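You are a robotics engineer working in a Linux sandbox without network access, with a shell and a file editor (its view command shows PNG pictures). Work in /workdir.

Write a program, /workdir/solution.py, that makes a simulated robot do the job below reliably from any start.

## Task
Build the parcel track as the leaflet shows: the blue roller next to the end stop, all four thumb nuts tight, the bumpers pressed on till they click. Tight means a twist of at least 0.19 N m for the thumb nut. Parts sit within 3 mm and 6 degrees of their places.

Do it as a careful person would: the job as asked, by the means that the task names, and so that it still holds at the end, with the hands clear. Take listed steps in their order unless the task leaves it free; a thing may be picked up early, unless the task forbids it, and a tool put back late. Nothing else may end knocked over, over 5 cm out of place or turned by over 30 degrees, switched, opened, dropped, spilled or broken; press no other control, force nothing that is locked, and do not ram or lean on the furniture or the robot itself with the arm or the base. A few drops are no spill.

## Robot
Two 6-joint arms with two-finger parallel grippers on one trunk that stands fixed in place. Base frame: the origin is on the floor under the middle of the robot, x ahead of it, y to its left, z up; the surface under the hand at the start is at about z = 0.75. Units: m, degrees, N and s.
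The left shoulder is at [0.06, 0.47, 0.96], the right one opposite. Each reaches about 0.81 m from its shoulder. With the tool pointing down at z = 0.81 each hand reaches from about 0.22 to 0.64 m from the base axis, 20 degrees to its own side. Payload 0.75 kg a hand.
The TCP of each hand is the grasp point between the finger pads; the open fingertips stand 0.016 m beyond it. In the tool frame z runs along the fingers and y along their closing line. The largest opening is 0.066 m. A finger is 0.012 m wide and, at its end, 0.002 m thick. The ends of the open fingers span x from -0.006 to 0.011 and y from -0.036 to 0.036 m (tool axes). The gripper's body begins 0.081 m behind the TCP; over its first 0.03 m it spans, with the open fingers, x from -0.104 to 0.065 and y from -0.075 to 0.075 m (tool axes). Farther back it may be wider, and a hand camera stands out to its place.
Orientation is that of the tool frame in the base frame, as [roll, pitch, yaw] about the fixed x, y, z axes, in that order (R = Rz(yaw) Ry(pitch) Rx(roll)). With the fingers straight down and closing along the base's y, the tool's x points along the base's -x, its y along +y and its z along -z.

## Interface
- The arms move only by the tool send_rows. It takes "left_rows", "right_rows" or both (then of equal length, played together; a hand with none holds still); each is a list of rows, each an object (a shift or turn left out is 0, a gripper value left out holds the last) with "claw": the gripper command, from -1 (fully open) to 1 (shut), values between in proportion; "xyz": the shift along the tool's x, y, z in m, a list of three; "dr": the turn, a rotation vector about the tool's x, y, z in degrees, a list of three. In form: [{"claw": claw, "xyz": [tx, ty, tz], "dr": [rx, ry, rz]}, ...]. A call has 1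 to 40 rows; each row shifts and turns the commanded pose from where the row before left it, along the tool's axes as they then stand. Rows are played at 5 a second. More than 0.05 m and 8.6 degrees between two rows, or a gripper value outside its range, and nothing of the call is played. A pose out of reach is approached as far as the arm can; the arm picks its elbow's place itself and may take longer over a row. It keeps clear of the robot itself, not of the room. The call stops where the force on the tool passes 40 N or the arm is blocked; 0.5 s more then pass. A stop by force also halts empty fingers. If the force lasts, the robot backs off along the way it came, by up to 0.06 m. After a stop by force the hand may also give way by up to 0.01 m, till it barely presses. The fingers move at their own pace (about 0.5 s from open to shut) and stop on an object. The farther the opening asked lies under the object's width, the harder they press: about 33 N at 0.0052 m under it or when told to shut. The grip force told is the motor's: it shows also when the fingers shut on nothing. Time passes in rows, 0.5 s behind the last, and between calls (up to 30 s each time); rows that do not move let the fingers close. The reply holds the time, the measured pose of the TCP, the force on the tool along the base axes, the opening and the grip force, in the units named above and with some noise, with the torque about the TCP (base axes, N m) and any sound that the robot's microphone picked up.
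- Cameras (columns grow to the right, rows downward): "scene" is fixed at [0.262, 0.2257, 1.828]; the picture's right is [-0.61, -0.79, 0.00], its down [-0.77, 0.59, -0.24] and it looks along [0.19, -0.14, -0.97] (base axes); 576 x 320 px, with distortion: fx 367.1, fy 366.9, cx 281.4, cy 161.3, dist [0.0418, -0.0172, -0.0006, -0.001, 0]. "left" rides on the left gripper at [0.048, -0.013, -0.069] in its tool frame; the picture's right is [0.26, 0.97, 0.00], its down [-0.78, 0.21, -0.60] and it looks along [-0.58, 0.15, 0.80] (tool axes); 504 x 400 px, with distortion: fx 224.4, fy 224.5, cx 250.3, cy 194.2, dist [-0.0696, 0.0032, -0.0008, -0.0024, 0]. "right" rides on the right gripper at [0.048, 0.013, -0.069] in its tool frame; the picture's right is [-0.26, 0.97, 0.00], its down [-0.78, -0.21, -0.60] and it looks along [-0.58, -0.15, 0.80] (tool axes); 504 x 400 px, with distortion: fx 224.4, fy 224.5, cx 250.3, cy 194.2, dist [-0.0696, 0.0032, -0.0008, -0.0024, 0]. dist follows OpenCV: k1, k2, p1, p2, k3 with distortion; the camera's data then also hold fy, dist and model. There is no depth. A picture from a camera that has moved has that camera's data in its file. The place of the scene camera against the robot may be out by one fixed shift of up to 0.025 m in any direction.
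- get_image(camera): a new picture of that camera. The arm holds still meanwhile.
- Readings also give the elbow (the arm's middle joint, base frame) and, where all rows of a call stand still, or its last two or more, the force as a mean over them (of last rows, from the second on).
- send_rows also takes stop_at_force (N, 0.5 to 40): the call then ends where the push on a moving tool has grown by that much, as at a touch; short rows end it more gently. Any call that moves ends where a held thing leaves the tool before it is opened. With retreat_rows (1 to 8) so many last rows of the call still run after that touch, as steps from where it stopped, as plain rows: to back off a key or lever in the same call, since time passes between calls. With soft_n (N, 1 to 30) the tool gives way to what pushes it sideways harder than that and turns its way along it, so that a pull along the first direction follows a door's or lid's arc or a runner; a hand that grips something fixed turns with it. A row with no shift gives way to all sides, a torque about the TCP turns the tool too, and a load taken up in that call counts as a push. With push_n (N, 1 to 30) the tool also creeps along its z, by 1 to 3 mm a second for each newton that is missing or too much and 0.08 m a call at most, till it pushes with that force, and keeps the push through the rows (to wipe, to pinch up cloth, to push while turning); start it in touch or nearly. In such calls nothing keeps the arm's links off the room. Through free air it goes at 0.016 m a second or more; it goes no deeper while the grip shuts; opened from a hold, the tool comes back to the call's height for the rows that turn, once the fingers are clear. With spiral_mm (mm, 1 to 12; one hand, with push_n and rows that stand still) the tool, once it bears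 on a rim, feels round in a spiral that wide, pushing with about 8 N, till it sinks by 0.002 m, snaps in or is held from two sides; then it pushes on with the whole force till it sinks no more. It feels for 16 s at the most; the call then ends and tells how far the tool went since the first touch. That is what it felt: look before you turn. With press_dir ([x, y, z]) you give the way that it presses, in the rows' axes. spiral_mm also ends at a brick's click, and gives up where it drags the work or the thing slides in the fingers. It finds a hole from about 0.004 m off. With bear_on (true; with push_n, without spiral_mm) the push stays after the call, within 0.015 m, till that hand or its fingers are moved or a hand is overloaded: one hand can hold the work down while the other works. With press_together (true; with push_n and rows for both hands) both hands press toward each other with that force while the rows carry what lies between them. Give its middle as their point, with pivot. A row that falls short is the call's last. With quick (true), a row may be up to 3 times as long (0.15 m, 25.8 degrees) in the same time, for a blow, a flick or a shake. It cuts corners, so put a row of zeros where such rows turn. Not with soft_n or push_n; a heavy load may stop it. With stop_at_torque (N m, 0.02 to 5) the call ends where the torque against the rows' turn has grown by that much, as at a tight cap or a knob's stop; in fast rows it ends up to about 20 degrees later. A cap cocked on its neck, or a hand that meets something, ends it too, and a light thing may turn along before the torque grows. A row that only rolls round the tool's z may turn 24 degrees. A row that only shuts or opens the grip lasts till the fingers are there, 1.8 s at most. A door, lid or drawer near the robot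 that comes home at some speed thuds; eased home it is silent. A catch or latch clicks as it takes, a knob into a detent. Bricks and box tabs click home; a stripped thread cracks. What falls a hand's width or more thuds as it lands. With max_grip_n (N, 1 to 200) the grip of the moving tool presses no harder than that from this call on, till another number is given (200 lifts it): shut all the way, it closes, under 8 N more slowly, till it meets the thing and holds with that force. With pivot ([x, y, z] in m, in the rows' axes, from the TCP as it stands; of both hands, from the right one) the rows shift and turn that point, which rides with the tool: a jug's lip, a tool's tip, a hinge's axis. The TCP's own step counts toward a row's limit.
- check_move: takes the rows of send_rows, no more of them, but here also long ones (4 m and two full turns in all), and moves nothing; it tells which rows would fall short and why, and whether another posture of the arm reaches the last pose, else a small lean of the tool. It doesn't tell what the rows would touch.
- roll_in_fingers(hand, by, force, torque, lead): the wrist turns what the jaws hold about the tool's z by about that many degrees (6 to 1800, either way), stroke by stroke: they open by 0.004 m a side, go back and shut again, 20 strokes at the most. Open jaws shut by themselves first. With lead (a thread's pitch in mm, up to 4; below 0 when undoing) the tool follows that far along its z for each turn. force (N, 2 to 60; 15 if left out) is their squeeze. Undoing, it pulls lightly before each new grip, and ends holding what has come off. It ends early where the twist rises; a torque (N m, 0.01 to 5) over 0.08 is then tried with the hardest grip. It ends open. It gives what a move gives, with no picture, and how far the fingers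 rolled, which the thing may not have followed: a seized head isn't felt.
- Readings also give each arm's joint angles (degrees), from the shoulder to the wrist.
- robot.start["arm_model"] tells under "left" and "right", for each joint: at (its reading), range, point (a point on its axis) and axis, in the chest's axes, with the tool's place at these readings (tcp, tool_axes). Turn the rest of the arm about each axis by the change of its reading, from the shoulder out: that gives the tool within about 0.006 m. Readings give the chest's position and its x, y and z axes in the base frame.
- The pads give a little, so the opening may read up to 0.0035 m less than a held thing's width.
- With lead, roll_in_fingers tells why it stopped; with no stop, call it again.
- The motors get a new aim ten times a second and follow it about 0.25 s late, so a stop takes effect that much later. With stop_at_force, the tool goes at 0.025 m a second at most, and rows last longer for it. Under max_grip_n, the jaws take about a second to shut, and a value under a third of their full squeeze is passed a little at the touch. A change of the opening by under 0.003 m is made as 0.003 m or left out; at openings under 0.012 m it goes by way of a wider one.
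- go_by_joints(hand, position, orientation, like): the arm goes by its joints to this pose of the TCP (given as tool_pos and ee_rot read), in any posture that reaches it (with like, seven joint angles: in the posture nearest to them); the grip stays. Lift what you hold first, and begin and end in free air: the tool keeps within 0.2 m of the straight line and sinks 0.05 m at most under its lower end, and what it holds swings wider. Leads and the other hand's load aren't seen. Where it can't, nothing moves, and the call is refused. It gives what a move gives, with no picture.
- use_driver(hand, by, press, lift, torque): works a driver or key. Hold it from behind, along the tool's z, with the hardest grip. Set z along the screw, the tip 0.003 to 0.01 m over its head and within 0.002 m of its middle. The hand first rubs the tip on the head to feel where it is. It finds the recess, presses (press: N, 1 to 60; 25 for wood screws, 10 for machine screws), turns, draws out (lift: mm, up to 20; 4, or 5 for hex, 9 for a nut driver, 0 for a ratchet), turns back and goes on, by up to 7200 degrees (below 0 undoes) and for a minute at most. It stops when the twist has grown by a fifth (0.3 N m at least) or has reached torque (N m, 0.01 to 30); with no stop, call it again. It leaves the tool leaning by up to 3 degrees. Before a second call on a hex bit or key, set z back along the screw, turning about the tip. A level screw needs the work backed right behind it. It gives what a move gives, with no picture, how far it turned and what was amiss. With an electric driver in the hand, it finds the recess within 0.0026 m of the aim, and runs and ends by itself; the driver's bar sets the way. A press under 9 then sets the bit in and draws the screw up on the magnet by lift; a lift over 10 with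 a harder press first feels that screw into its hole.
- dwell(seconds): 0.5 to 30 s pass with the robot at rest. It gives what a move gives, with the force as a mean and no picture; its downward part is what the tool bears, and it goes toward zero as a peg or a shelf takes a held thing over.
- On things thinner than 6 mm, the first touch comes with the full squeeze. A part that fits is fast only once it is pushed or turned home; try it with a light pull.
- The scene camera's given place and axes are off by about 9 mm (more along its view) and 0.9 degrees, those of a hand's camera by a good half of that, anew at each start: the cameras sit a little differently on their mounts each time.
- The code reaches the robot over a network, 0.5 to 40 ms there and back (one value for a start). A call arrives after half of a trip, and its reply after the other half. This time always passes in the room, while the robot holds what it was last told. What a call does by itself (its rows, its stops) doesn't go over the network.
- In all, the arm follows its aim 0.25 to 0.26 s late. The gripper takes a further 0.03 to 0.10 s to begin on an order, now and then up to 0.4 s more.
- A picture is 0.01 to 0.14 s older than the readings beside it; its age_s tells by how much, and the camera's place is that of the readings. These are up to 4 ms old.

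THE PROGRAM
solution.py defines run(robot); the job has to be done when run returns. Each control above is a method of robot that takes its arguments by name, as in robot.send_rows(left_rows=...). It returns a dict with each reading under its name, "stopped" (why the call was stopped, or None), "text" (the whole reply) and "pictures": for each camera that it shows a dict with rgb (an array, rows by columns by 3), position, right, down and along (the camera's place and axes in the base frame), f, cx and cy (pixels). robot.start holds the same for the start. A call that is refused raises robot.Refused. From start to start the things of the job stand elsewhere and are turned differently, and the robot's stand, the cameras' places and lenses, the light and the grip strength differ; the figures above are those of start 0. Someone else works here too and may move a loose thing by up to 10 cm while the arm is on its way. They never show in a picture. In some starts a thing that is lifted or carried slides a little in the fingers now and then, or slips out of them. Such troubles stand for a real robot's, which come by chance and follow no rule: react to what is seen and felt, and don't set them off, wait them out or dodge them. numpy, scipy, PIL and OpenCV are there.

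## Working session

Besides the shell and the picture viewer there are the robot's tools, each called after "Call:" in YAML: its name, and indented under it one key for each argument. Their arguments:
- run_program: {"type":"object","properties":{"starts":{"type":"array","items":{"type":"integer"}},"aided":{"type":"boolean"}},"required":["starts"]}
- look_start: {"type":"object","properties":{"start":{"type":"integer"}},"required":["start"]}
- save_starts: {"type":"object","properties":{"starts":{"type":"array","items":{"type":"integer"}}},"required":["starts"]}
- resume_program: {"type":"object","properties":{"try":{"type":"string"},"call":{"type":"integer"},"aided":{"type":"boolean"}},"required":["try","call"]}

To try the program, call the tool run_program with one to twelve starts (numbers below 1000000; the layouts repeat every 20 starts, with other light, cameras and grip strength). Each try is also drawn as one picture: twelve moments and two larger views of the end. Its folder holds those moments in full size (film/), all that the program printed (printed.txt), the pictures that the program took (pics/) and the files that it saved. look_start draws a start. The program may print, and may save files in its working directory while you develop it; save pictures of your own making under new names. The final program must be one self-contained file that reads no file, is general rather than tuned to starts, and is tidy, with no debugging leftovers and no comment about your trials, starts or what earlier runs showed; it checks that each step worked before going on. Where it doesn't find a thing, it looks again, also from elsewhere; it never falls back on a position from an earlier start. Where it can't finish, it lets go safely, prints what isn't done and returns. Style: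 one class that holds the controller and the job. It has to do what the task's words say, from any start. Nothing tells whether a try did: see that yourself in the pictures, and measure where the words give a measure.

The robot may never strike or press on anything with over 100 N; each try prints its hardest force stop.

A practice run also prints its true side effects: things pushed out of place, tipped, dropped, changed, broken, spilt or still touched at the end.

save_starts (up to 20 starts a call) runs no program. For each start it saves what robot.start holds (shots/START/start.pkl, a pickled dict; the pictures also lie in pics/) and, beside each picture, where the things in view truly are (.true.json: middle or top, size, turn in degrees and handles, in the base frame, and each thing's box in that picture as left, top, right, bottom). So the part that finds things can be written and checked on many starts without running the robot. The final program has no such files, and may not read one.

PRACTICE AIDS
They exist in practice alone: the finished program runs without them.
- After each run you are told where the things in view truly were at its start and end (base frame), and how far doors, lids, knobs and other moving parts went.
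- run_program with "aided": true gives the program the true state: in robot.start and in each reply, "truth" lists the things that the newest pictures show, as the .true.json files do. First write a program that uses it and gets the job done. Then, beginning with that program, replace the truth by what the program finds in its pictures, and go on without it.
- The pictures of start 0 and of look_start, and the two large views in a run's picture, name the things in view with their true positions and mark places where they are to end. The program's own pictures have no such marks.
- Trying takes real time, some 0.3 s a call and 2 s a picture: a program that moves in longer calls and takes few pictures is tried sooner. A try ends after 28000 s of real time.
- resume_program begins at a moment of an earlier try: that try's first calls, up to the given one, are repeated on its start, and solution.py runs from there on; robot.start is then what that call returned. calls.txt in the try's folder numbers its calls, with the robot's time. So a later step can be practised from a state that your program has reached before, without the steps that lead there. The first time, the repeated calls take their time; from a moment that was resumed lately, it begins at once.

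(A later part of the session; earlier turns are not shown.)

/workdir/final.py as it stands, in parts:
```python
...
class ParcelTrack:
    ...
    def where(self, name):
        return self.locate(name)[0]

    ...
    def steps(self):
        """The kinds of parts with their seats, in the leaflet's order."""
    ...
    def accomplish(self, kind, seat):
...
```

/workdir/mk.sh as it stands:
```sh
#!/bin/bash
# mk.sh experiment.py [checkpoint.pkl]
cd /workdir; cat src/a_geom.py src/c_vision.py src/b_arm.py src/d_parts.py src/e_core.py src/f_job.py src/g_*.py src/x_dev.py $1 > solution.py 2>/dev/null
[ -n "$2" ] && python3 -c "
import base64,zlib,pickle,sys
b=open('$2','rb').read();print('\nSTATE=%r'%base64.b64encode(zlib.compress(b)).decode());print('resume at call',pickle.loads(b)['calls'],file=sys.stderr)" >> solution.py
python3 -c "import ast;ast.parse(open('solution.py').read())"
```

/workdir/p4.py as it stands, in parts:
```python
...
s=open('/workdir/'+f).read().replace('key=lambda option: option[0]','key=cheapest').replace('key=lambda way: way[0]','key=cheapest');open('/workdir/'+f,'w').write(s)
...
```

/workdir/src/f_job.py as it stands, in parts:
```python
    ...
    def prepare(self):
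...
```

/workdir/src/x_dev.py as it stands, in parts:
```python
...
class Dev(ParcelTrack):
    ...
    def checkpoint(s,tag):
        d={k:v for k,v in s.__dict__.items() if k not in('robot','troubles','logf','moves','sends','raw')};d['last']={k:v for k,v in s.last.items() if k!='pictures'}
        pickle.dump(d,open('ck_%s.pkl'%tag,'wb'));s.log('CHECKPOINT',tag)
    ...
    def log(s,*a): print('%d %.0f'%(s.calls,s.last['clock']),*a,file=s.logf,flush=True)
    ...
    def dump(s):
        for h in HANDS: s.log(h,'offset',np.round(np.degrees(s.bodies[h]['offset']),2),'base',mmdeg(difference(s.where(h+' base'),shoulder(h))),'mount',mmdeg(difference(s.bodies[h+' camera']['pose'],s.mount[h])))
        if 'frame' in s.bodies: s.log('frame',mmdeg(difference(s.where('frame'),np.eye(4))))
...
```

View /workdir/runs/049_start205/film.png

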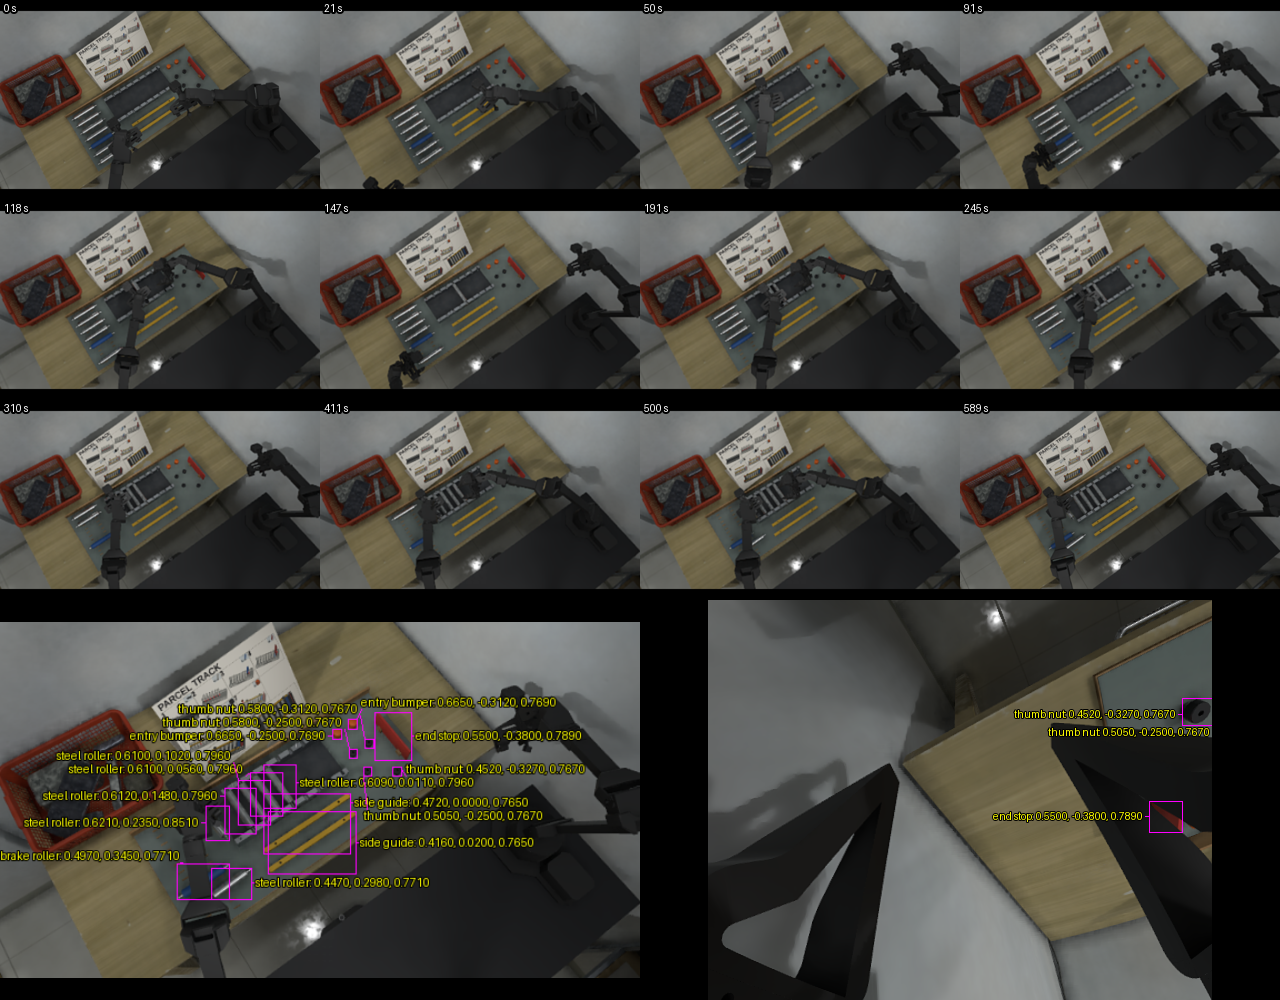

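View /workdir/runs/049_start196/film.png

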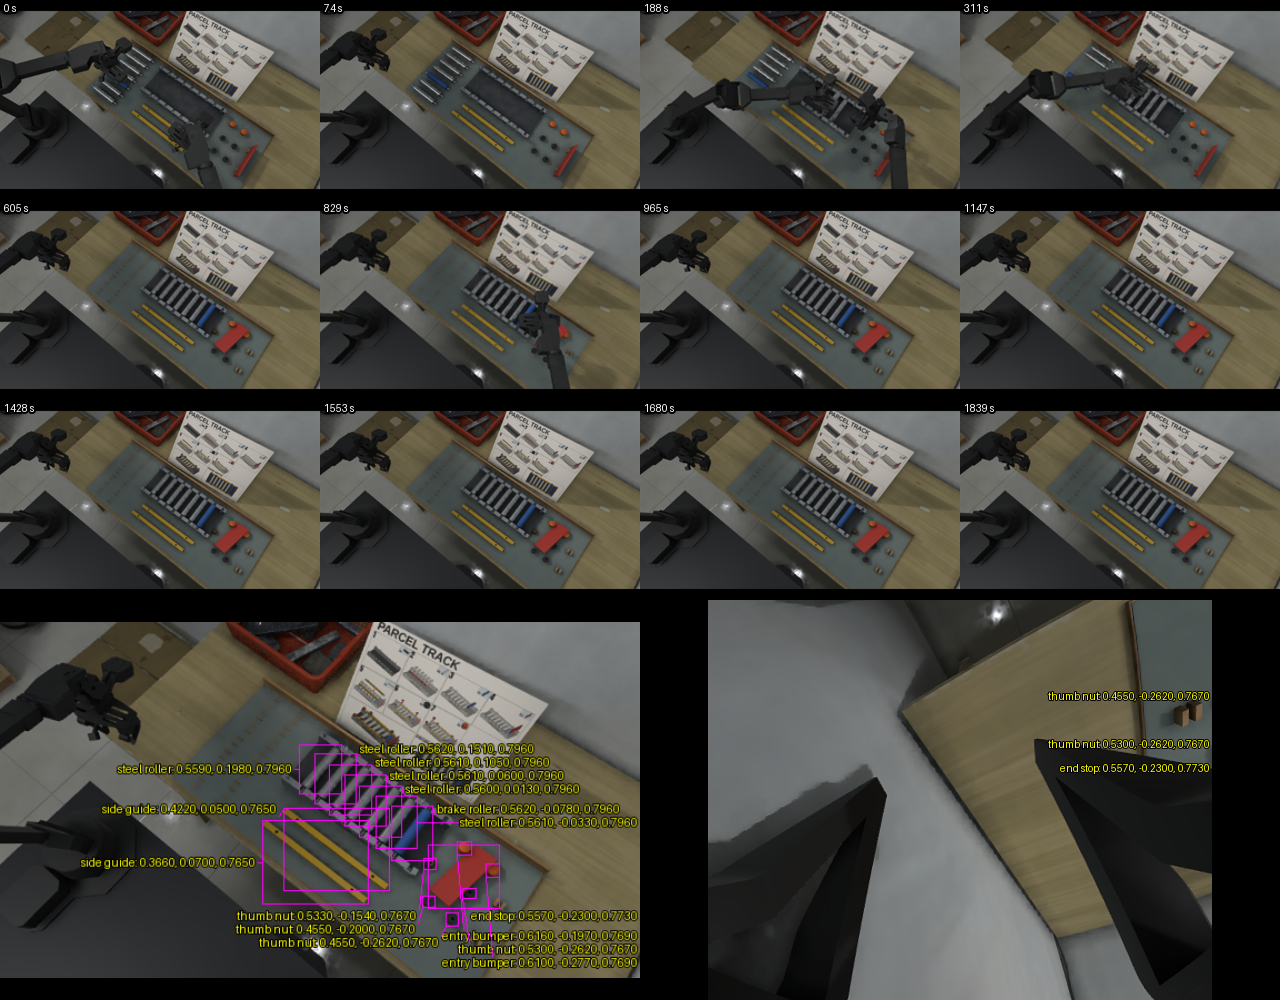

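```bash
cd /workdir; sed -n 240,290p runs/049_start205/calls.txt | cut -c1-200 | paste - - ; ls runs/049_start205/pics | grep png | tr '\n' ' '; echo; ls runs/049_start196/pics | grep png | tr '\n' ' '; cat e12.py e14.py e19.py
```

```text
240 507.7 s get_image	241 508.4 s get_image
242 509.7 s send_rows	243 510.6 s send_rows
244 511.5 s send_rows	245 512.5 s send_rows
246 513.4 s send_rows	247 515.1 s send_rows
248 515.1 s get_image	249 515.7 s get_image
250 517.0 s send_rows	251 517.9 s send_rows
252 518.0 s get_image	253 518.5 s get_image
254 519.9 s send_rows	255 520.8 s send_rows
256 522.2 s send_rows	257 523.5 s send_rows
258 524.8 s send_rows	259 526.5 s send_rows
260 526.6 s get_image	261 529.4 s get_image
262 531.1 s send_rows	263 532.4 s send_rows
264 532.4 s get_image	265 533.0 s get_image
266 534.3 s send_rows	267 535.2 s send_rows
268 536.1 s send_rows	269 537.0 s send_rows
270 538.0 s send_rows	271 539.7 s send_rows
272 539.7 s get_image	273 540.2 s get_image
274 541.9 s send_rows	275 543.8 s send_rows
276 543.8 s get_image	277 546.5 s get_image
278 548.2 s send_rows	279 549.1 s send_rows
280 550.0 s send_rows	281 551.0 s send_rows
282 551.9 s send_rows	283 553.6 s send_rows
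284 553.6 s get_image	285 554.2 s get_image
286 555.9 s send_rows	287 556.8 s send_rows
288 557.9 s send_rows	289 565.2 s send_rows
290 566.1 s send_rows	
000_left.png 000_right.png 000_scene.png 005_left.png 007_left.png 010_right.png 013_right.png 015_scene.png 018_right.png 020_right.png 023_right.png 025_right.png 028_right.png 033_left.png 035_left.png 038_left.png 040_left.png 043_left.png 046_scene.png 049_left.png 052_left.png 062_right.png 063_left.png 065_right.png 066_left.png 070_right.png 071_left.png 073_right.png 074_left.png 079_right.png 084_left.png 087_left.png 090_left.png 098_right.png 099_left.png 102_right.png 103_left.png 107_right.png 108_left.png 111_right.png 112_left.png 116_right.png 120_left.png 123_left.png 132_right.png 133_left.png 139_right.png 140_left.png 143_right.png 144_left.png 146_right.png 147_left.png 152_right.png 156_left.png 158_left.png 166_right.png 167_left.png 170_right.png 171_left.png 174_right.png 175_left.png 178_right.png 179_left.png 183_right.png 187_left.png 189_left.png 199_right.png 200_left.png 205_right.png 206_left.png 214_right.png 215_left.png 217_right.png 218_left.png 221_right.png 222_left.png 229_right.png 230_left.png 234_right.png 235_left.png 243_left.png 250_left.png 252_scene.png 254_left.png 256_left.png 267_right.png 268_left.png 272_right.png 273_left.png 275_right.png 276_left.png 279_right.png 280_left.png 287_right.png 288_left.png 291_right.png 292_left.png 300_right.png 301_left.png 304_right.png 305_left.png 312_right.png 313_left.png 316_right.png 317_left.png 324_right.png 325_left.png 
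000_left.png 000_right.png 000_scene.png 005_left.png 007_left.png 010_right.png 013_right.png 015_scene.png 018_right.png 020_right.png 023_right.png 025_right.png 028_right.png 033_left.png 035_left.png 038_left.png 040_left.png 043_left.png 046_scene.png 049_left.png 060_right.png 061_left.png 064_right.png 065_left.png 071_right.png 072_left.png 074_right.png 075_left.png 079_right.png 080_left.png 088_right.png 089_left.png 092_right.png 093_left.png 097_right.png 101_left.png 112_right.png 113_left.png 117_right.png 118_left.png 120_right.png 121_left.png 123_right.png 124_left.png 129_right.png 133_left.png 143_right.png 144_left.png 148_right.png 149_left.png 152_right.png 153_left.png 155_right.png 156_left.png 160_right.png 164_left.png 172_right.png 173_left.png 177_right.png 178_left.png 181_right.png 182_left.png 184_right.png 185_left.png 189_right.png 193_left.png 201_right.png 202_left.png 204_right.png 205_left.png 213_right.png 214_left.png 216_right.png 217_left.png 221_right.png 225_left.png 236_right.png 237_left.png 242_right.png 243_left.png 245_right.png 246_left.png 250_right.png 254_left.png 262_left.png 265_right.png 276_left.png 277_right.png 280_left.png 281_right.png 284_left.png 285_right.png 288_left.png 289_right.png 293_left.png 296_right.png 304_left.png 305_right.png 309_left.png 310_right.png 312_left.png 313_right.png 316_left.png 317_right.png 321_left.png 322_right.png 325_left.png 326_right.png 330_left.png 331_right.png 344_scene.png 346_right.png 348_scene.png 350_left.png 352_left.png 354_left.png 356_left.png 360_right.png 362_right.png 364_right.png 366_right.png 368_scene.png 370_left.png 372_left.png 374_left.png 376_left.png 379_right.png 382_right.png 384_right.png 386_right.png 388_scene.png 390_left.png 392_left.png 394_left.png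 396_left.png 399_right.png 401_right.png 404_right.png 406_right.png 412_scene.png 414_right.png 416_scene.png 418_left.png 420_left.png 422_left.png 424_left.png 427_right.png 429_right.png 431_right.png 434_right.png 436_scene.png 438_left.png 440_left.png 442_left.png 444_left.png 447_right.png 449_right.png 451_right.png 454_right.png 456_scene.png 458_left.png 460_left.png 462_left.png 464_left.png 467_right.png 469_right.png 471_right.png 473_right.png 480_scene.png 482_right.png 484_scene.png 486_left.png 488_left.png 490_left.png 492_left.png 495_right.png 497_right.png 499_right.png 501_right.png 504_scene.png 506_left.png 508_left.png 510_left.png 512_left.png 515_right.png 517_right.png 519_right.png 521_right.png 523_scene.png 525_left.png 527_left.png 529_left.png 531_left.png 534_right.png 536_right.png 538_right.png 540_right.png 547_scene.png 549_right.png 551_scene.png 553_left.png 555_left.png 557_left.png 559_left.png 562_right.png 564_right.png 566_right.png 568_right.png 570_scene.png 572_left.png 574_left.png 576_left.png 578_left.png 581_right.png 583_right.png 585_right.png 587_right.png 589_scene.png 591_left.png 593_left.png 595_left.png 597_left.png 600_right.png 602_right.png 604_right.png 606_right.png 612_scene.png 614_right.png 616_scene.png 618_left.png 620_left.png 622_left.png 624_left.png 627_right.png 629_right.png 631_right.png 633_right.png 635_scene.png 637_left.png 639_left.png 641_left.png 643_left.png 646_right.png 648_right.png 650_right.png 652_right.png 654_scene.png 656_left.png 658_left.png 660_left.png 662_left.png 665_right.png 667_right.png 669_right.png 671_right.png 677_scene.png 679_right.png 681_scene.png 683_left.png 685_left.png 687_left.png 689_left.png 692_right.png 694_right.png 696_right.png 698_right.png 700_scene.png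 702_left.png 704_left.png 706_left.png 708_left.png 711_right.png 713_right.png 715_right.png 717_right.png 719_scene.png 721_left.png 723_left.png 725_left.png 727_left.png 730_right.png 732_right.png 734_right.png 736_right.png 742_scene.png 744_right.png 746_scene.png 748_left.png 750_left.png 752_left.png 754_left.png 757_right.png 759_right.png 761_right.png 763_right.png 765_scene.png 767_left.png 769_left.png 771_left.png 773_left.png 776_right.png 778_right.png 780_right.png 782_right.png 784_scene.png 786_left.png 788_left.png 790_left.png 792_left.png 795_right.png 797_right.png 799_right.png 801_right.png def experiment(s):
    if not hasattr(s,'todo'): s.prepare();s.todo=s.steps();s.checkpoint('00')
    for kind,seat in s.todo[getattr(s,'k',0):]: s.accomplish(kind,seat)
    for h in HANDS: s.park(h)
    s.picture('scene');print('all done')
def experiment(s):
    k=s.k
    for kind,seat in s.todo[k:k+4]: s.accomplish(kind,seat)
    print('done')
def experiment(s):
    # goes on from a later call of the same try; the first attempt counts as failed
    s.read(s.robot.start)
    for h in HANDS: s.jump(h,s.solve(h,s.home(h)))
    fit=s.fit;s.checkpoint=lambda t:0
    def again(kind,seat,attempt):
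        if not attempt: s.k+=1;raise RuntimeError('forced')
        return fit(kind,seat,attempt)
    s.fit=again
    s.accomplish(*s.todo[s.k]);print('done')
```

```bash
cd /workdir; cat > mp.py <<'E'
import sys,cv2,numpy as np,glob
# mp.py scale cols run ids...
sc=float(sys.argv[1]);cols=int(sys.argv[2]);run=sys.argv[3];ims=[]
for i in sys.argv[4:]:
    f=glob.glob('runs/%s/pics/%03d_*.png'%(run,int(i)))[0];im=cv2.imread(f)
    im=(255*(im/np.percentile(im,99)).clip(0,1)**.7).astype(np.uint8)
    if 'scene' not in f: im=im[::-1,::-1]
    im=cv2.resize(np.ascontiguousarray(im),(int(504*sc),int(400*sc)),interpolation=cv2.INTER_AREA)
    cv2.putText(im,f.split('/')[-1][:-4],(3,14),0,.5,(0,255,255),1);ims.append(im)
while len(ims)%cols: ims.append(ims[0]*0)
cv2.imwrite('v/m.png',np.vstack([np.hstack(ims[i:i+cols]) for i in range(0,len(ims),cols)]))
E
python3 mp.py 0.8 4 049_start196 296 304 305 309 310 312 313 316 317 321 322 325 326 330 331 344; cp v/m.png v/m196.png
python3 mp.py 0.8 4 049_start205 187 199 200 206 215 222 230 235 243 250 256 268 280 301 324 325; cp v/m.png v/m205.png
```

```text
(no output)
```

View /workdir/v/m196.png

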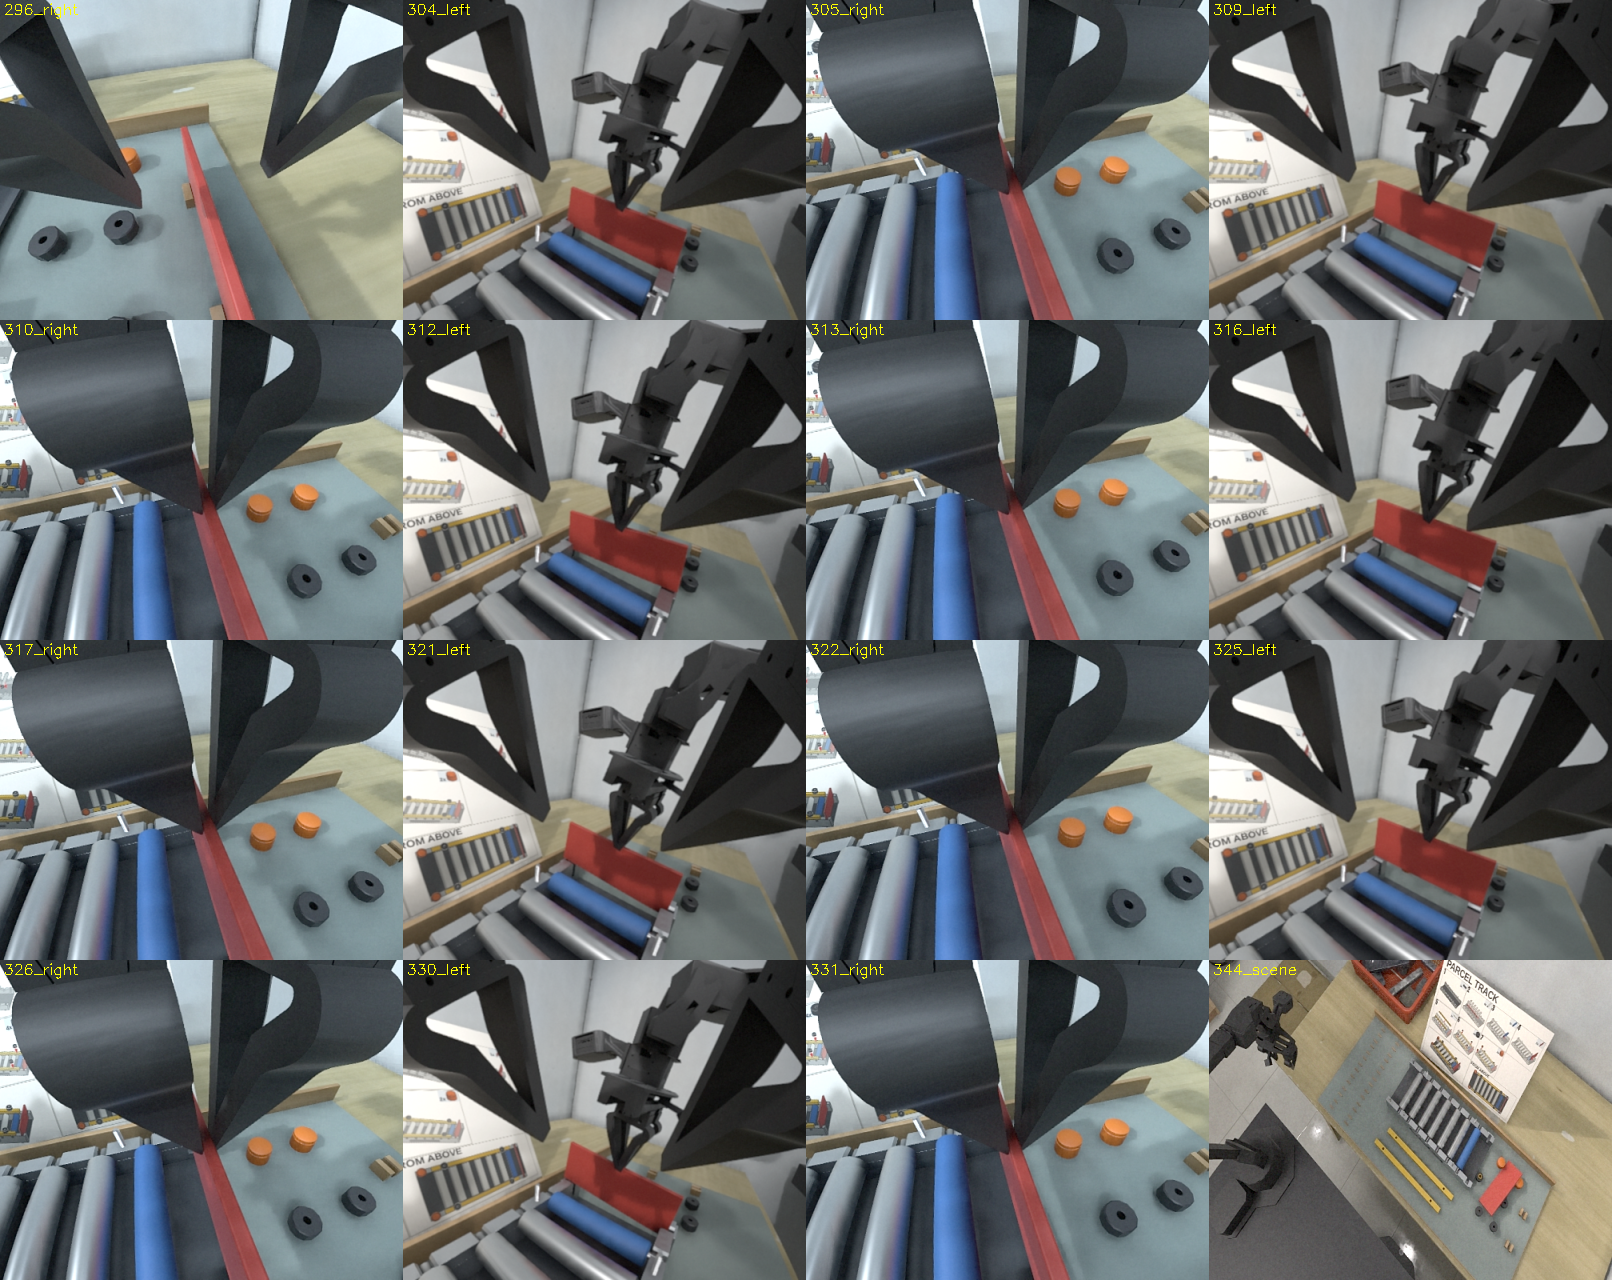

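View /workdir/v/m205.png

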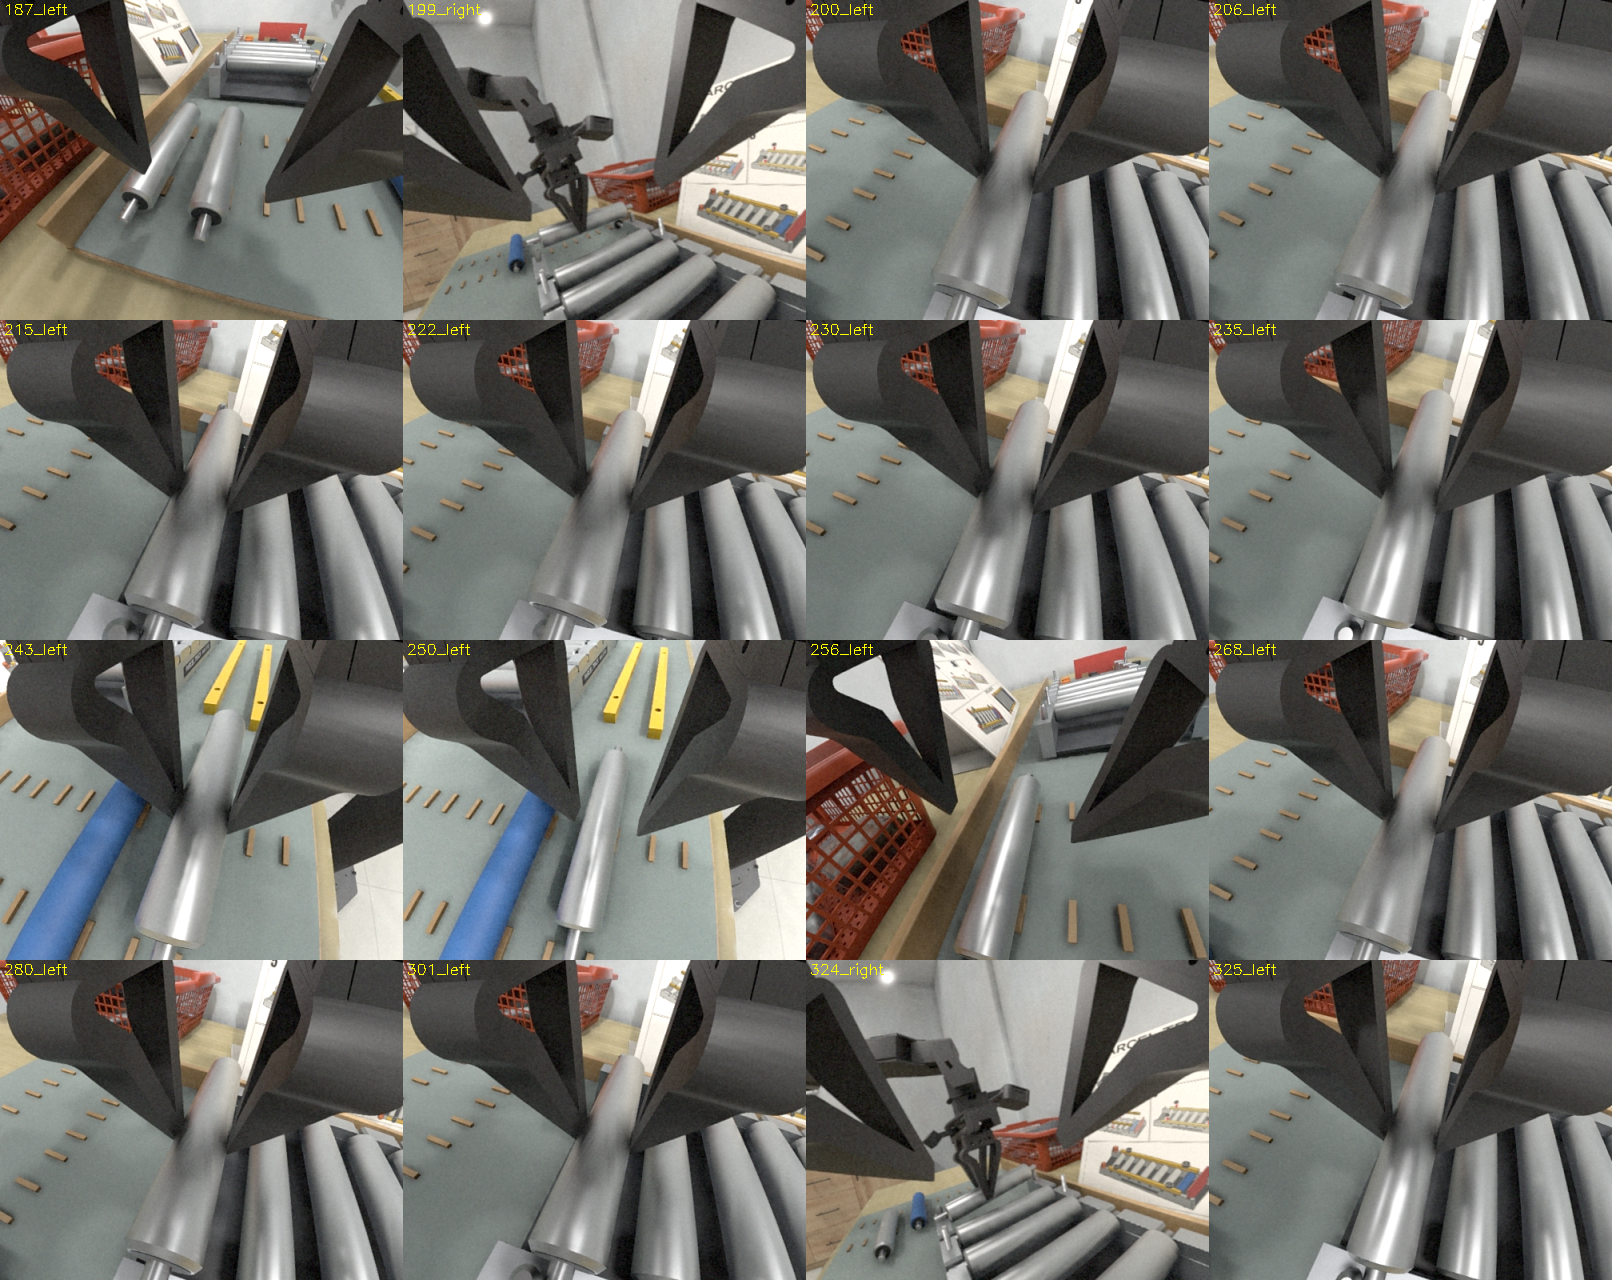

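```bash
cd /workdir; paste - - - - < <(sed -n 275,335p runs/049_start196/calls.txt); cat > e21.py <<'E'
def experiment(s):
    if not hasattr(s,'todo'): s.prepare();s.todo=s.steps();s.checkpoint('00')
    s.dump()
    f=[t for t in s.truth if 'frame' in t['name']];s.log(f)
    if abs(s.where('frame')[1,3]-0.06)>0.02 or s.where('frame')[0,3]>0.59: print('frame',s.where('frame')[:3,3]);return
    for kind,seat in s.todo[getattr(s,'k',0):8]:
        if kind=='stop': s.fails=11
        s.accomplish(kind,seat)
    print('done')
E
./mk.sh e21.py; cat src/c_vision.py
```

```text
275 545.7 s send_rows	276 547.4 s send_rows	277 547.4 s get_image	278 548.0 s get_image
279 549.2 s send_rows	280 550.2 s send_rows	281 551.9 s send_rows	282 552.0 s get_image
283 552.5 s get_image	284 554.1 s send_rows	285 555.6 s send_rows	286 555.7 s get_image
287 556.2 s get_image	288 557.5 s send_rows	289 559.2 s send_rows	290 559.3 s get_image
291 559.8 s get_image	292 561.7 s send_rows	293 562.6 s send_rows	294 563.8 s send_rows
295 570.6 s send_rows	296 571.5 s send_rows	297 575.1 s send_rows	298 576.0 s send_rows
299 577.2 s send_rows	300 578.1 s send_rows	301 579.5 s send_rows	302 584.1 s send_rows
303 584.8 s go_by_joints	304 584.8 s get_image	305 598.7 s send_rows	306 598.7 s get_image
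307 605.3 s send_rows	308 605.4 s get_image	309 615.8 s send_rows	310 615.8 s get_image
311 619.7 s send_rows	312 619.7 s get_image	313 624.0 s send_rows	314 624.1 s get_image
315 628.2 s send_rows	316 628.2 s get_image	317 634.3 s send_rows	318 638.2 s send_rows
319 638.2 s get_image	320 642.2 s send_rows	321 642.2 s get_image	322 646.7 s send_rows
323 646.8 s get_image	324 650.8 s send_rows	325 650.8 s get_image	326 657.7 s send_rows
327 657.7 s get_image	328 667.7 s send_rows	329 667.7 s get_image	330 671.5 s send_rows
331 671.5 s get_image	332 675.8 s send_rows	333 675.9 s get_image	334 679.8 s send_rows
335 679.8 s get_image			
# ---------------------------------------------------------------- shapes

def polyhedron(corners, paint, edges=True, step=0.003):
    """A convex solid: its planes, and points with directions along its edges."""
    corners = np.asarray(corners, float)
    planes = np.unique(np.round(ConvexHull(corners).equations, 7) + 0.0, axis=0)
    on = np.abs(corners @ planes[:, :3].T + planes[:, 3]) < 1e-6
    points, tangents = [np.zeros((0, 3))], [np.zeros((0, 3))]
    for i, j in itertools.combinations(range(len(corners)), 2):
        if edges and (on[i] & on[j]).sum() >= 2:
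            span = corners[j] - corners[i]
            n = max(1, round(np.linalg.norm(span) / step))
            points.append(corners[i] + np.outer((np.arange(n) + 0.5) / n, span))
            tangents.append(np.tile(unit(span), (n, 1)))
    return dict(planes=planes, tube=None, paint=paint, points=np.vstack(points), tangents=np.vstack(tangents),
                hull=corners)


def box(xs, ys, zs, paint, **options):
    return polyhedron(list(itertools.product(xs, ys, zs)), paint, **options)


def cylinder(a, b, radius, paint, rims=(0, 1), sides=True, step=0.003):
    """A round solid from a to b. Its side outline depends on the view and is made in outline()."""
    a, b = np.asarray(a, float), np.asarray(b, float)
    axis = unit(b - a)
    u = unit(np.cross(axis, EX if abs(axis[0]) < 0.9 else EY))
    angles = np.linspace(0, 2 * np.pi, max(14, round(2 * np.pi * radius / step)), endpoint=False)
    ring = np.outer(np.cos(angles), u) + np.outer(np.sin(angles), np.cross(axis, u))
    n = max(2, round(np.linalg.norm(b - a) / step)) if sides else 0
    return dict(planes=np.array([np.r_[-axis, axis @ a], np.r_[axis, -axis @ b]]), tube=(a, axis, radius),
                paint=paint, spine=a + np.outer((np.arange(n) + 0.5) / max(n, 1), b - a),
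                points=np.vstack([np.zeros((0, 3))] + [(a, b)[k] + radius * ring for k in rims]),
                tangents=np.vstack([np.zeros((0, 3))] + [np.cross(axis, ring) for _ in rims]),
                hull=np.vstack([a + 1.03 * radius * ring, b + 1.03 * radius * ring]))


def skin(solids, step):
    """Points all over the surfaces of some solids."""
    points = []
    for s in solids:
        for a, b, c in s["hull"][ConvexHull(s["hull"]).simplices]:
            n = int(max(np.linalg.norm(b - a), np.linalg.norm(c - a)) / step) + 2
            u, v = (w.reshape(-1, 1) for w in np.meshgrid(*[np.linspace(0, 1, n)] * 2))
            points.append(a + u * (b - a + v * (c - b)))
    points = np.vstack(points)
    points = points[np.unique(np.round(points / step), axis=0, return_index=True)[1]]
    return np.vstack([points] + [s["hull"] for s in solids])


def gap(solids, points):
    """Roughly the least distance from any of the points to some flat-faced solids."""
    return min((points @ s["planes"][:, :3].T + s["planes"][:, 3]).max(1).min() for s in solids)


def outline(solids, eye):
    """Points and directions of all edges that may show from eye (in the solids' own frame)."""
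    points, tangents = [s["points"] for s in solids], [s["tangents"] for s in solids]
    for s in solids:
        if s["tube"] is not None and len(s["spine"]):
            a, axis, radius = s["tube"]
            out = eye - a - axis * ((eye - a) @ axis)
            cosine = min(1.0, radius / np.linalg.norm(out))
            for side in (-1, 1):
                offset = cosine * unit(out) + side * np.sqrt(1 - cosine ** 2) * np.cross(axis, unit(out))
                points.append(s["spine"] + radius * offset)
                tangents.append(np.tile(axis, (len(s["spine"]), 1)))
    return np.vstack(points), np.vstack(tangents)


def cast(things, eye, rays):
    """Distance, expected colour and shininess of what each ray meets first among things = [(solids, pose)]."""
    depth, shiny = np.full(len(rays), np.inf), np.zeros(len(rays), bool)
    colour = np.full((len(rays), 3), np.nan)
    for solids, T in things:
        o, v = carry(inverse(T), eye), rays @ T[:3, :3]
        for s in solids:
            slope, outside = v @ s["planes"][:, :3].T, s["planes"][:, :3] @ o + s["planes"][:, 3]
            t = -outside / np.where(np.abs(slope) < 1e-12, 1e-12, slope)
            entries = np.where(slope <= -1e-12, t, -np.inf)
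            near, far = entries.max(1), np.where(slope > -1e-12, t, np.inf).min(1)
            side = np.zeros(len(rays), bool)
            if s["tube"] is not None:
                a, axis, radius = s["tube"]
                w, f = o - a - axis * ((o - a) @ axis), v - np.outer(v @ axis, axis)
                A, B = (f * f).sum(1) + 1e-12, f @ w
                root = B * B - A * (w @ w - radius ** 2)
                first = (-B - np.sqrt(np.abs(root))) / A
                side = first > near
                near = np.maximum(near, first)
                far = np.where(root > 0, np.minimum(far, (-B + np.sqrt(np.abs(root))) / A), -np.inf)
            hit = np.flatnonzero((near < far) & (near > 0) & (near < depth))
            if not len(hit):
                continue
            normal = s["planes"][entries[hit].argmax(1), :3]
            if s["tube"] is not None:
                normal = np.where(side[hit, None], (w + f[hit] * near[hit, None]) / radius, normal)
            top, flank = np.array(PAINT[s["paint"]], float)
            depth[hit], shiny[hit] = near[hit], s["paint"] == "chrome"
            colour[hit] = flank + np.maximum(normal @ T[2, :3], 0)[:, None] ** 2 * (top - flank)
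            if s["paint"] == "chrome":
                colour[hit] += 230 * ((normal * f[hit]).sum(1) / np.sqrt(A[hit]))[:, None] ** 12
    return depth, colour, shiny


# ---------------------------------------------------------------- pictures

def make_view(picture):
    """A picture with its lens, its given pose and its brightness-normalised colour gradients."""
    u, _, v = np.linalg.svd(np.array([picture["right"], picture["down"], picture["along"]], float).T)
    rgb = np.asarray(picture["rgb"], np.float32)
    light = cv2.GaussianBlur(rgb.mean(2), (0, 0), 3.0)[..., None] + 0.12 * rgb.mean()
    fine, coarse = ([cv2.Sobel(cv2.GaussianBlur(rgb, (0, 0), blur), cv2.CV_32F, *d, ksize=3, scale=gain / 8) / light
                     for d in ((1, 0), (0, 1))] for blur, gain in ((0.8, 1), (3.0, 1.5)))
    return dict(rgb=rgb, fine=fine, coarse=coarse, given=pose(picture["position"], u @ v),
                focal=np.array([picture["f"], picture.get("fy", picture["f"])], float),
                centre=np.array([picture["cx"], picture["cy"]], float),
                dist=np.array(picture.get("dist", [0] * 5), float))


def project(view, Q):
    """Pixels of points given in the camera's frame; points far outside the view land far outside the picture."""
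    k1, k2, p1, p2, k3 = view["dist"].tolist()
    z = np.maximum(Q[..., 2], 1e-4)
    x, y = Q[..., 0] / z, Q[..., 1] / z
    r2 = np.minimum(x * x + y * y, 2.6)
    k = 1 + r2 * (k1 + r2 * (k2 + r2 * k3)) + np.clip(2 * (p1 * y + p2 * x), -0.05, 0.05)
    bent = np.stack([x * k + p2 * r2, y * k + p1 * r2], -1)
    return bent * view["focal"] + view["centre"]


def sight(view, pixels):
    """Unit rays in the camera's frame through the given pixels."""
    pixels = np.asarray(pixels, float)
    Q = np.concatenate([(pixels - view["centre"]) / view["focal"], np.ones(pixels.shape[:-1] + (1,))], -1)
    for _ in range(12):
        Q[..., :2] += (pixels - project(view, Q)) / view["focal"]
    return Q / np.linalg.norm(Q, axis=-1, keepdims=True)


def sample(image, pixels):
    pixels = np.clip(pixels, -9, 2000).astype(np.float32)
    return cv2.remap(image, pixels[..., 0], pixels[..., 1], cv2.INTER_LINEAR)


def within(view, pixels, margin=3):
    size = np.array(view["rgb"].shape[1::-1])
    return ((pixels > margin) & (pixels < size - 1 - margin)).all(-1)


def expected_edges(view, camera, targets, others, limit=700):
    """Edge points of the targets that should show, with their normals in the picture and their colour steps."""
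    eye, to_camera = camera[:3, 3], inverse(camera)
    found = [(outline(solids, carry(inverse(T), eye)), T) for solids, T in targets]
    P = np.vstack([carry(T, o[0]) for o, T in found])
    along = np.vstack([o[1] @ T[:3, :3].T for o, T in found])
    uv = project(view, carry(to_camera, P))
    tangent = project(view, carry(to_camera, P + 1e-4 * along)) - uv
    length = np.linalg.norm(tangent, axis=1)
    distance = np.linalg.norm(P - eye, axis=1)
    keep = within(view, uv) & (length * distance > 0.2e-4 * view["focal"][0])
    if len(uv):
        keep &= sample(view["blind"], uv[None])[0] == 0
    P, uv, distance = P[keep], uv[keep], distance[keep]
    normal = tangent[keep] @ [[0, 1], [-1, 0]] / length[keep, None]
    keep = cast(targets + others, eye, (P - eye) / distance[:, None])[0] > distance - 0.0008
    P, uv, normal = P[keep], uv[keep], normal[keep]
    rays = sight(view, np.vstack([uv + 1.2 * normal, uv - 1.2 * normal])) @ camera[:3, :3].T
    _, colour, shiny = cast(targets + others, eye, rays)
    vague = np.split(shiny | np.isnan(colour[:, 0]), 2)
    (ahead, behind), either = np.split(colour, 2), np.logical_xor(*vague)
    step = (ahead - behind) / (0.5 * (ahead + behind).mean(1, keepdims=True) + 12)
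    either &= ~(np.linalg.norm(step, axis=1) > 1.0)
    step[either] = 0.3
    size = np.nan_to_num(np.linalg.norm(step, axis=1))
    keep = np.flatnonzero((size > 0.3) & ~np.logical_and(*vague))
    cells = np.c_[np.round(uv[keep] / 2.5), np.round(normal[keep] * 1.4)]
    keep = keep[np.sort(np.unique(cells, axis=0, return_index=True)[1])]
    keep = keep[np.linspace(0, len(keep) - 1, min(limit, len(keep))).astype(int)]
    return dict(P=P[keep], normal=normal[keep], step=step[keep] / size[keep, None], either=either[keep])


def response(view, edges, pixels, scale="fine"):
    """How strongly each edge's colour step, or any step where that is not known, shows at pixels (edges by
    candidates by 2), and how strongly it shows along the edge instead of across it."""
    du, dv = (sample(g, pixels) for g in view[scale])
    nu, nv = edges["normal"].astype(np.float32).T[:, :, None, None]
    value, skew = (np.where(edges["either"][:, None], 0.8 * np.sqrt(np.einsum("nkc,nkc->nk", g, g)),
                            np.einsum("nkc,nc->nk", g, edges["step"].astype(np.float32)))
                   for g in (du * nu + dv * nv, dv * nu - du * nv))
    return value * (sample(view["blind"], pixels) == 0), np.abs(skew)


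def pixel_jacobian(view, camera, P, centre):
    to_camera = inverse(camera)
    uv = project(view, carry(to_camera, P))
    moves = [np.tile(e, (len(P), 1)) for e in np.eye(3)] + [np.cross(e, P - centre) for e in np.eye(3)]
    return uv, np.stack([(project(view, carry(to_camera, P + 1e-5 * m)) - uv) / 1e-5 for m in moves], -1)


def align(view, camera, targets, others, centre, prior, tries=1500):
    """Move the targets as one body about centre till their edges lie on those of the picture.

    Returns the twist, the information that the picture gives on it, the share of the expected edges
    that were found, the same for those that mark the ends of its length, and their number."""
    rng = np.random.default_rng(0)
    values, vectors = np.linalg.eigh(prior)
    root = vectors * np.sqrt(np.maximum(values, 0))
    nothing = dict(twist=np.zeros(6), information=np.zeros((6, 6)), share=0.0, ends=0.0, count=0)

    def linear(edges, z):
        twist = root @ z
        return pixel_jacobian(view, camera, carry(motion(twist, centre), edges["P"]), centre + twist[:3])

    def edges_at(z):
        """The edges to expect; those that alone pin down some direction count for more."""
        M = motion(root @ z, centre)
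        edges = expected_edges(view, camera, [(s, M @ T) for s, T in targets], others)
        edges["P"] = carry(inverse(M), edges["P"])
        J = np.einsum("nd,ndk->nk", edges["normal"], linear(edges, z)[1]) @ root
        leverage = (J @ np.linalg.inv(J.T @ J + 0.25 * len(J) * np.eye(6) + 1e-9 * np.eye(6)) * J).sum(1)
        edges["worth"] = 0.4 + 0.6 * np.minimum(leverage * len(J) / (leverage.sum() + 1e-9), 4)
        return edges

    def refine(edges, z, windows):
        for window in windows:
            uv, J = linear(edges, z)
            J = np.einsum("nd,ndk->nk", edges["normal"], J) @ root
            offsets = np.arange(-window - 1, window + 1.01, 0.5)
            value, skew = response(view, edges, uv[:, None] + offsets[None, :, None] * edges["normal"][:, None])
            before, middle, after = value[:, :-2], value[:, 1:-1], value[:, 2:]
            peak = (middle >= before) & (middle > after) & (middle > 0.025 + 1.2 * skew[:, 1:-1])
            merit = peak * np.sqrt(np.clip(middle, 0, 0.3)) * np.exp(-0.5 * (offsets[1:-1] / (0.7 * window)) ** 2)
            rows, k = np.arange(len(uv)), merit.argmax(1)
            a, b, c = before[rows, k], middle[rows, k], after[rows, k]
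            miss = offsets[k + 1] + 0.25 * np.clip((a - c) / np.minimum(a - 2 * b + c, -1e-9), -1, 1)
            trust = (merit[rows, k] > 0) * np.clip(b / 0.1, 0, 1)
            dz = np.zeros(6)
            for _ in range(4):
                left = miss - J @ dz
                weight = trust / (1 + (left / (0.25 * window)) ** 2) ** 2
                H = (J.T * weight) @ J / (0.4 * window) ** 2
                dz = np.linalg.solve(H + np.eye(6), (J.T * weight) @ miss / (0.4 * window) ** 2 - z)
            z = z + dz
        return z, weight, (trust > 0) & (np.abs(miss - J @ dz) < 1.0)

    edges = edges_at(np.zeros(6))
    if len(edges["P"]) < 8:
        return nothing
    few = {k: v[::1 + len(v) // 260] for k, v in edges.items()}
    J = linear(few, np.zeros(6))[1] @ root
    wander = np.sqrt((J ** 2).sum((1, 2)).mean())
    guesses = [np.zeros(6)]
    if wander > 1.5:
        Q = carry(inverse(camera), few["P"]).astype(np.float32)
        moves = (np.array([lever(arm)[:3] for arm in few["P"] - centre]) @ root).astype(np.float32)
        moves = np.einsum("dc,ndk->nkc", camera[:3, :3].astype(np.float32), moves)
        pool = np.vstack([np.zeros(6), 1.3 * rng.standard_normal((tries, 6))])
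        for reach, narrowing in ((1, 0.35), (0.35, 0.18), (0.18, 0.08), (0.08, 0.04), (0, None)):
            if narrowing and reach * wander < 1:
                continue
            value, skew = response(view, few, project(view, Q[:, None] + pool.astype(np.float32) @ moves),
                                   "coarse" if reach * wander > 4 else "fine")
            score = few["worth"] @ np.clip(value - 0.7 * skew, -0.02, 0.1) / 0.1 - (pool ** 2).sum(1)
            best = pool[np.argsort(-score)[:40]]
            if narrowing:
                pool = np.vstack([best, np.repeat(best, tries // 40, 0)
                                  + narrowing * rng.standard_normal((tries // 40 * 40, 6))])
        for z in best:
            if len(guesses) < 6 and all(np.sqrt(((J @ (z - g)) ** 2).sum(1).mean()) > 2 for g in guesses):
                guesses.append(z)
        _, sizes, ways = np.linalg.svd(np.einsum("nd,ndk->nk", few["normal"], J), full_matrices=False)
        steps = min(6, int(2 * sizes[0] / np.sqrt(len(J)) / 4))
        guesses += [2 * k / steps * ways[0] for k in range(-steps, steps + 1) if k]
    fits = [refine(few, z, (5, 4, 3, 2.5, 2)) for z in guesses]
    z = max(fits, key=lambda f: (f[1] + f[2]) @ few["worth"] - f[0] @ f[0])[0]
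    for windows in ((3, 2.5, 2), (2, 2, 2)):
        edges = edges_at(z)
        if len(edges["P"]) < 8:
            return nothing
        z, weight, good = refine(edges, z, windows)
    uv = linear(edges, z)[0]  # DEV
    J = np.einsum("nd,ndk->nk", edges["normal"], linear(edges, z)[1])
    information = (J.T * weight) @ J / (0.4 ** 2 * (1 + weight.sum() / 25))
    lengthwise = np.abs(J[:, :3] @ motion(root @ z)[:3, :3] @ targets[0][1][:3, 0]) / np.linalg.norm(J[:, :3], axis=1)
    marks = lengthwise > 0.15
    return dict(twist=root @ z, information=information, share=float(np.average(good, weights=edges["worth"])),
                pixels=uv, good=good, far=float(np.linalg.norm(z)),  # DEV
                ends=(good & marks).sum() / max(marks.sum(), 4), count=int(good.sum()), middle=edges["P"].mean(0))


def tone(colours):
    """Colours on logarithmic scales: brightness, from blue to yellow, and from green to purple."""
    r, g, b = np.moveaxis(np.log(np.asarray(colours, np.float32) + 8), -1, 0)
    return np.stack([(r + g + b) / 3, 1.13 * r - 0.28 * g - 0.85 * b, 1.13 * r - 1.98 * g + 0.85 * b], -1)


def search(view, camera, solids, height, region, turns, cell, bench=None, cues=(1, 1, 1)):
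    """Look for a thing that lies on the mat, by comparing the picture's ground plan with rendered templates.

    region is ((x from, x to), (y from, y to)), and cues weigh brightness and hues. Once the bench's pose is known,
    only its mat counts as ground. Returns the scores and poses of the best matches."""
    eye, radius = camera[:3, 3], max(np.linalg.norm(s["hull"], axis=1).max() for s in solids) + 0.012
    xs, ys = (np.arange(a - radius, b + radius, cell) for a, b in region)
    grid = np.stack(np.meshgrid(xs, ys, [height], indexing="ij"), -1)[:, :, 0]
    pixels = project(view, carry(inverse(camera), grid))
    seen = ground = within(view, pixels) & (sample(view["blind"], pixels) == 0)
    if bench is not None:
        behind = carry(inverse(bench), eye + (grid - eye) * (eye[2] - MAT_TOP) / (eye[2] - height))
        ground = seen & inside(behind, np.add(MAT, (0.005, -0.005)))
    if ground.sum() < 500:
        return []

    def contrast(colours):
        if bench is not None:
            return tone(colours) - np.median(tone(colours)[ground], axis=0)
        around = cv2.medianBlur(np.clip(colours, 0, 255).astype(np.uint8), 2 * round(0.05 / cell) + 1)
        return tone(colours) - tone(around)

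    def slide(image, kernel):
        return cv2.filter2D(np.float32(image), -1, np.ascontiguousarray(kernel, np.float32),
                            borderType=cv2.BORDER_CONSTANT)

    plan = contrast(sample(view["rgb"], pixels)) * seen[..., None] * cues
    power, middle = (plan ** 2).sum(-1), np.r_[np.mean(region, axis=1), height]
    steps = np.arange(-round(radius / cell), round(radius / cell) + 1) * cell
    patch = np.stack(np.meshgrid(steps, steps, [0], indexing="ij"), -1)[:, :, 0]
    rays = (patch + middle - eye).reshape(-1, 3)
    rays /= np.linalg.norm(rays, axis=1, keepdims=True)
    blur = max(0.6, 0.7 * np.linalg.norm(middle - eye) / view["focal"][0] / cell)
    best, which = np.zeros(seen.shape), np.zeros(seen.shape, int)
    for k, R in enumerate(turns):
        colour = cast([(solids, pose(middle, R))], eye, rays)[1].reshape(patch.shape)
        body = np.float32(~np.isnan(colour[..., 0]))
        colour[body == 0] = PAINT["mat"][0]
        template = cv2.GaussianBlur(colour, (0, 0), blur)
        template = (contrast(template) if bench is None else tone(template) - tone(PAINT["mat"][0])) * cues
        window = cv2.dilate(body, disc(round(0.007 / cell)))
        energy = (template ** 2).sum(-1) * window
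        match = sum(slide(plan[..., c], template[..., c] * window) for c in range(3))
        score = 2 * match / (slide(power, body) + slide(power * ground, window - body)
                             + 0.5 * (slide(seen, energy) + energy.sum()) + 1e-6)
        which[score > best] = k
        best = np.maximum(best, score)
    peaks = inside(grid, region) & (best > 0.25) & (best >= cv2.dilate(best, disc(3)))
    order = np.argsort(-best[peaks])[:60]
    return [(score, pose(point, turns[k]))
            for score, point, k in zip(best[peaks][order], grid[peaks][order], which[peaks][order])]


def inside(points, region):
    return np.all([(points[..., k] >= a) & (points[..., k] <= b) for k, (a, b) in enumerate(region)], axis=0)


def silhouette(view, camera, things, margin):
    """A mask over what some things hide in a picture, grown by so many pixels."""
    mask = np.zeros(view["rgb"].shape[:2], np.uint8)
    for solids, T in things:
        for solid in solids:
            corners = carry(inverse(camera) @ T, solid["hull"])
            ahead = corners[:, 2] > 0.004
            if ahead.all() or (len(corners) > 8 and ahead.sum() > 2):
                pixels = np.clip(project(view, corners[ahead]), -9000, 9000).astype(np.int32)
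                cv2.fillConvexPoly(mask, cv2.convexHull(pixels), 1)
    return cv2.dilate(mask, disc(margin))


def disc(radius):
    return cv2.getStructuringElement(cv2.MORPH_ELLIPSE, (2 * radius + 1, 2 * radius + 1))
```

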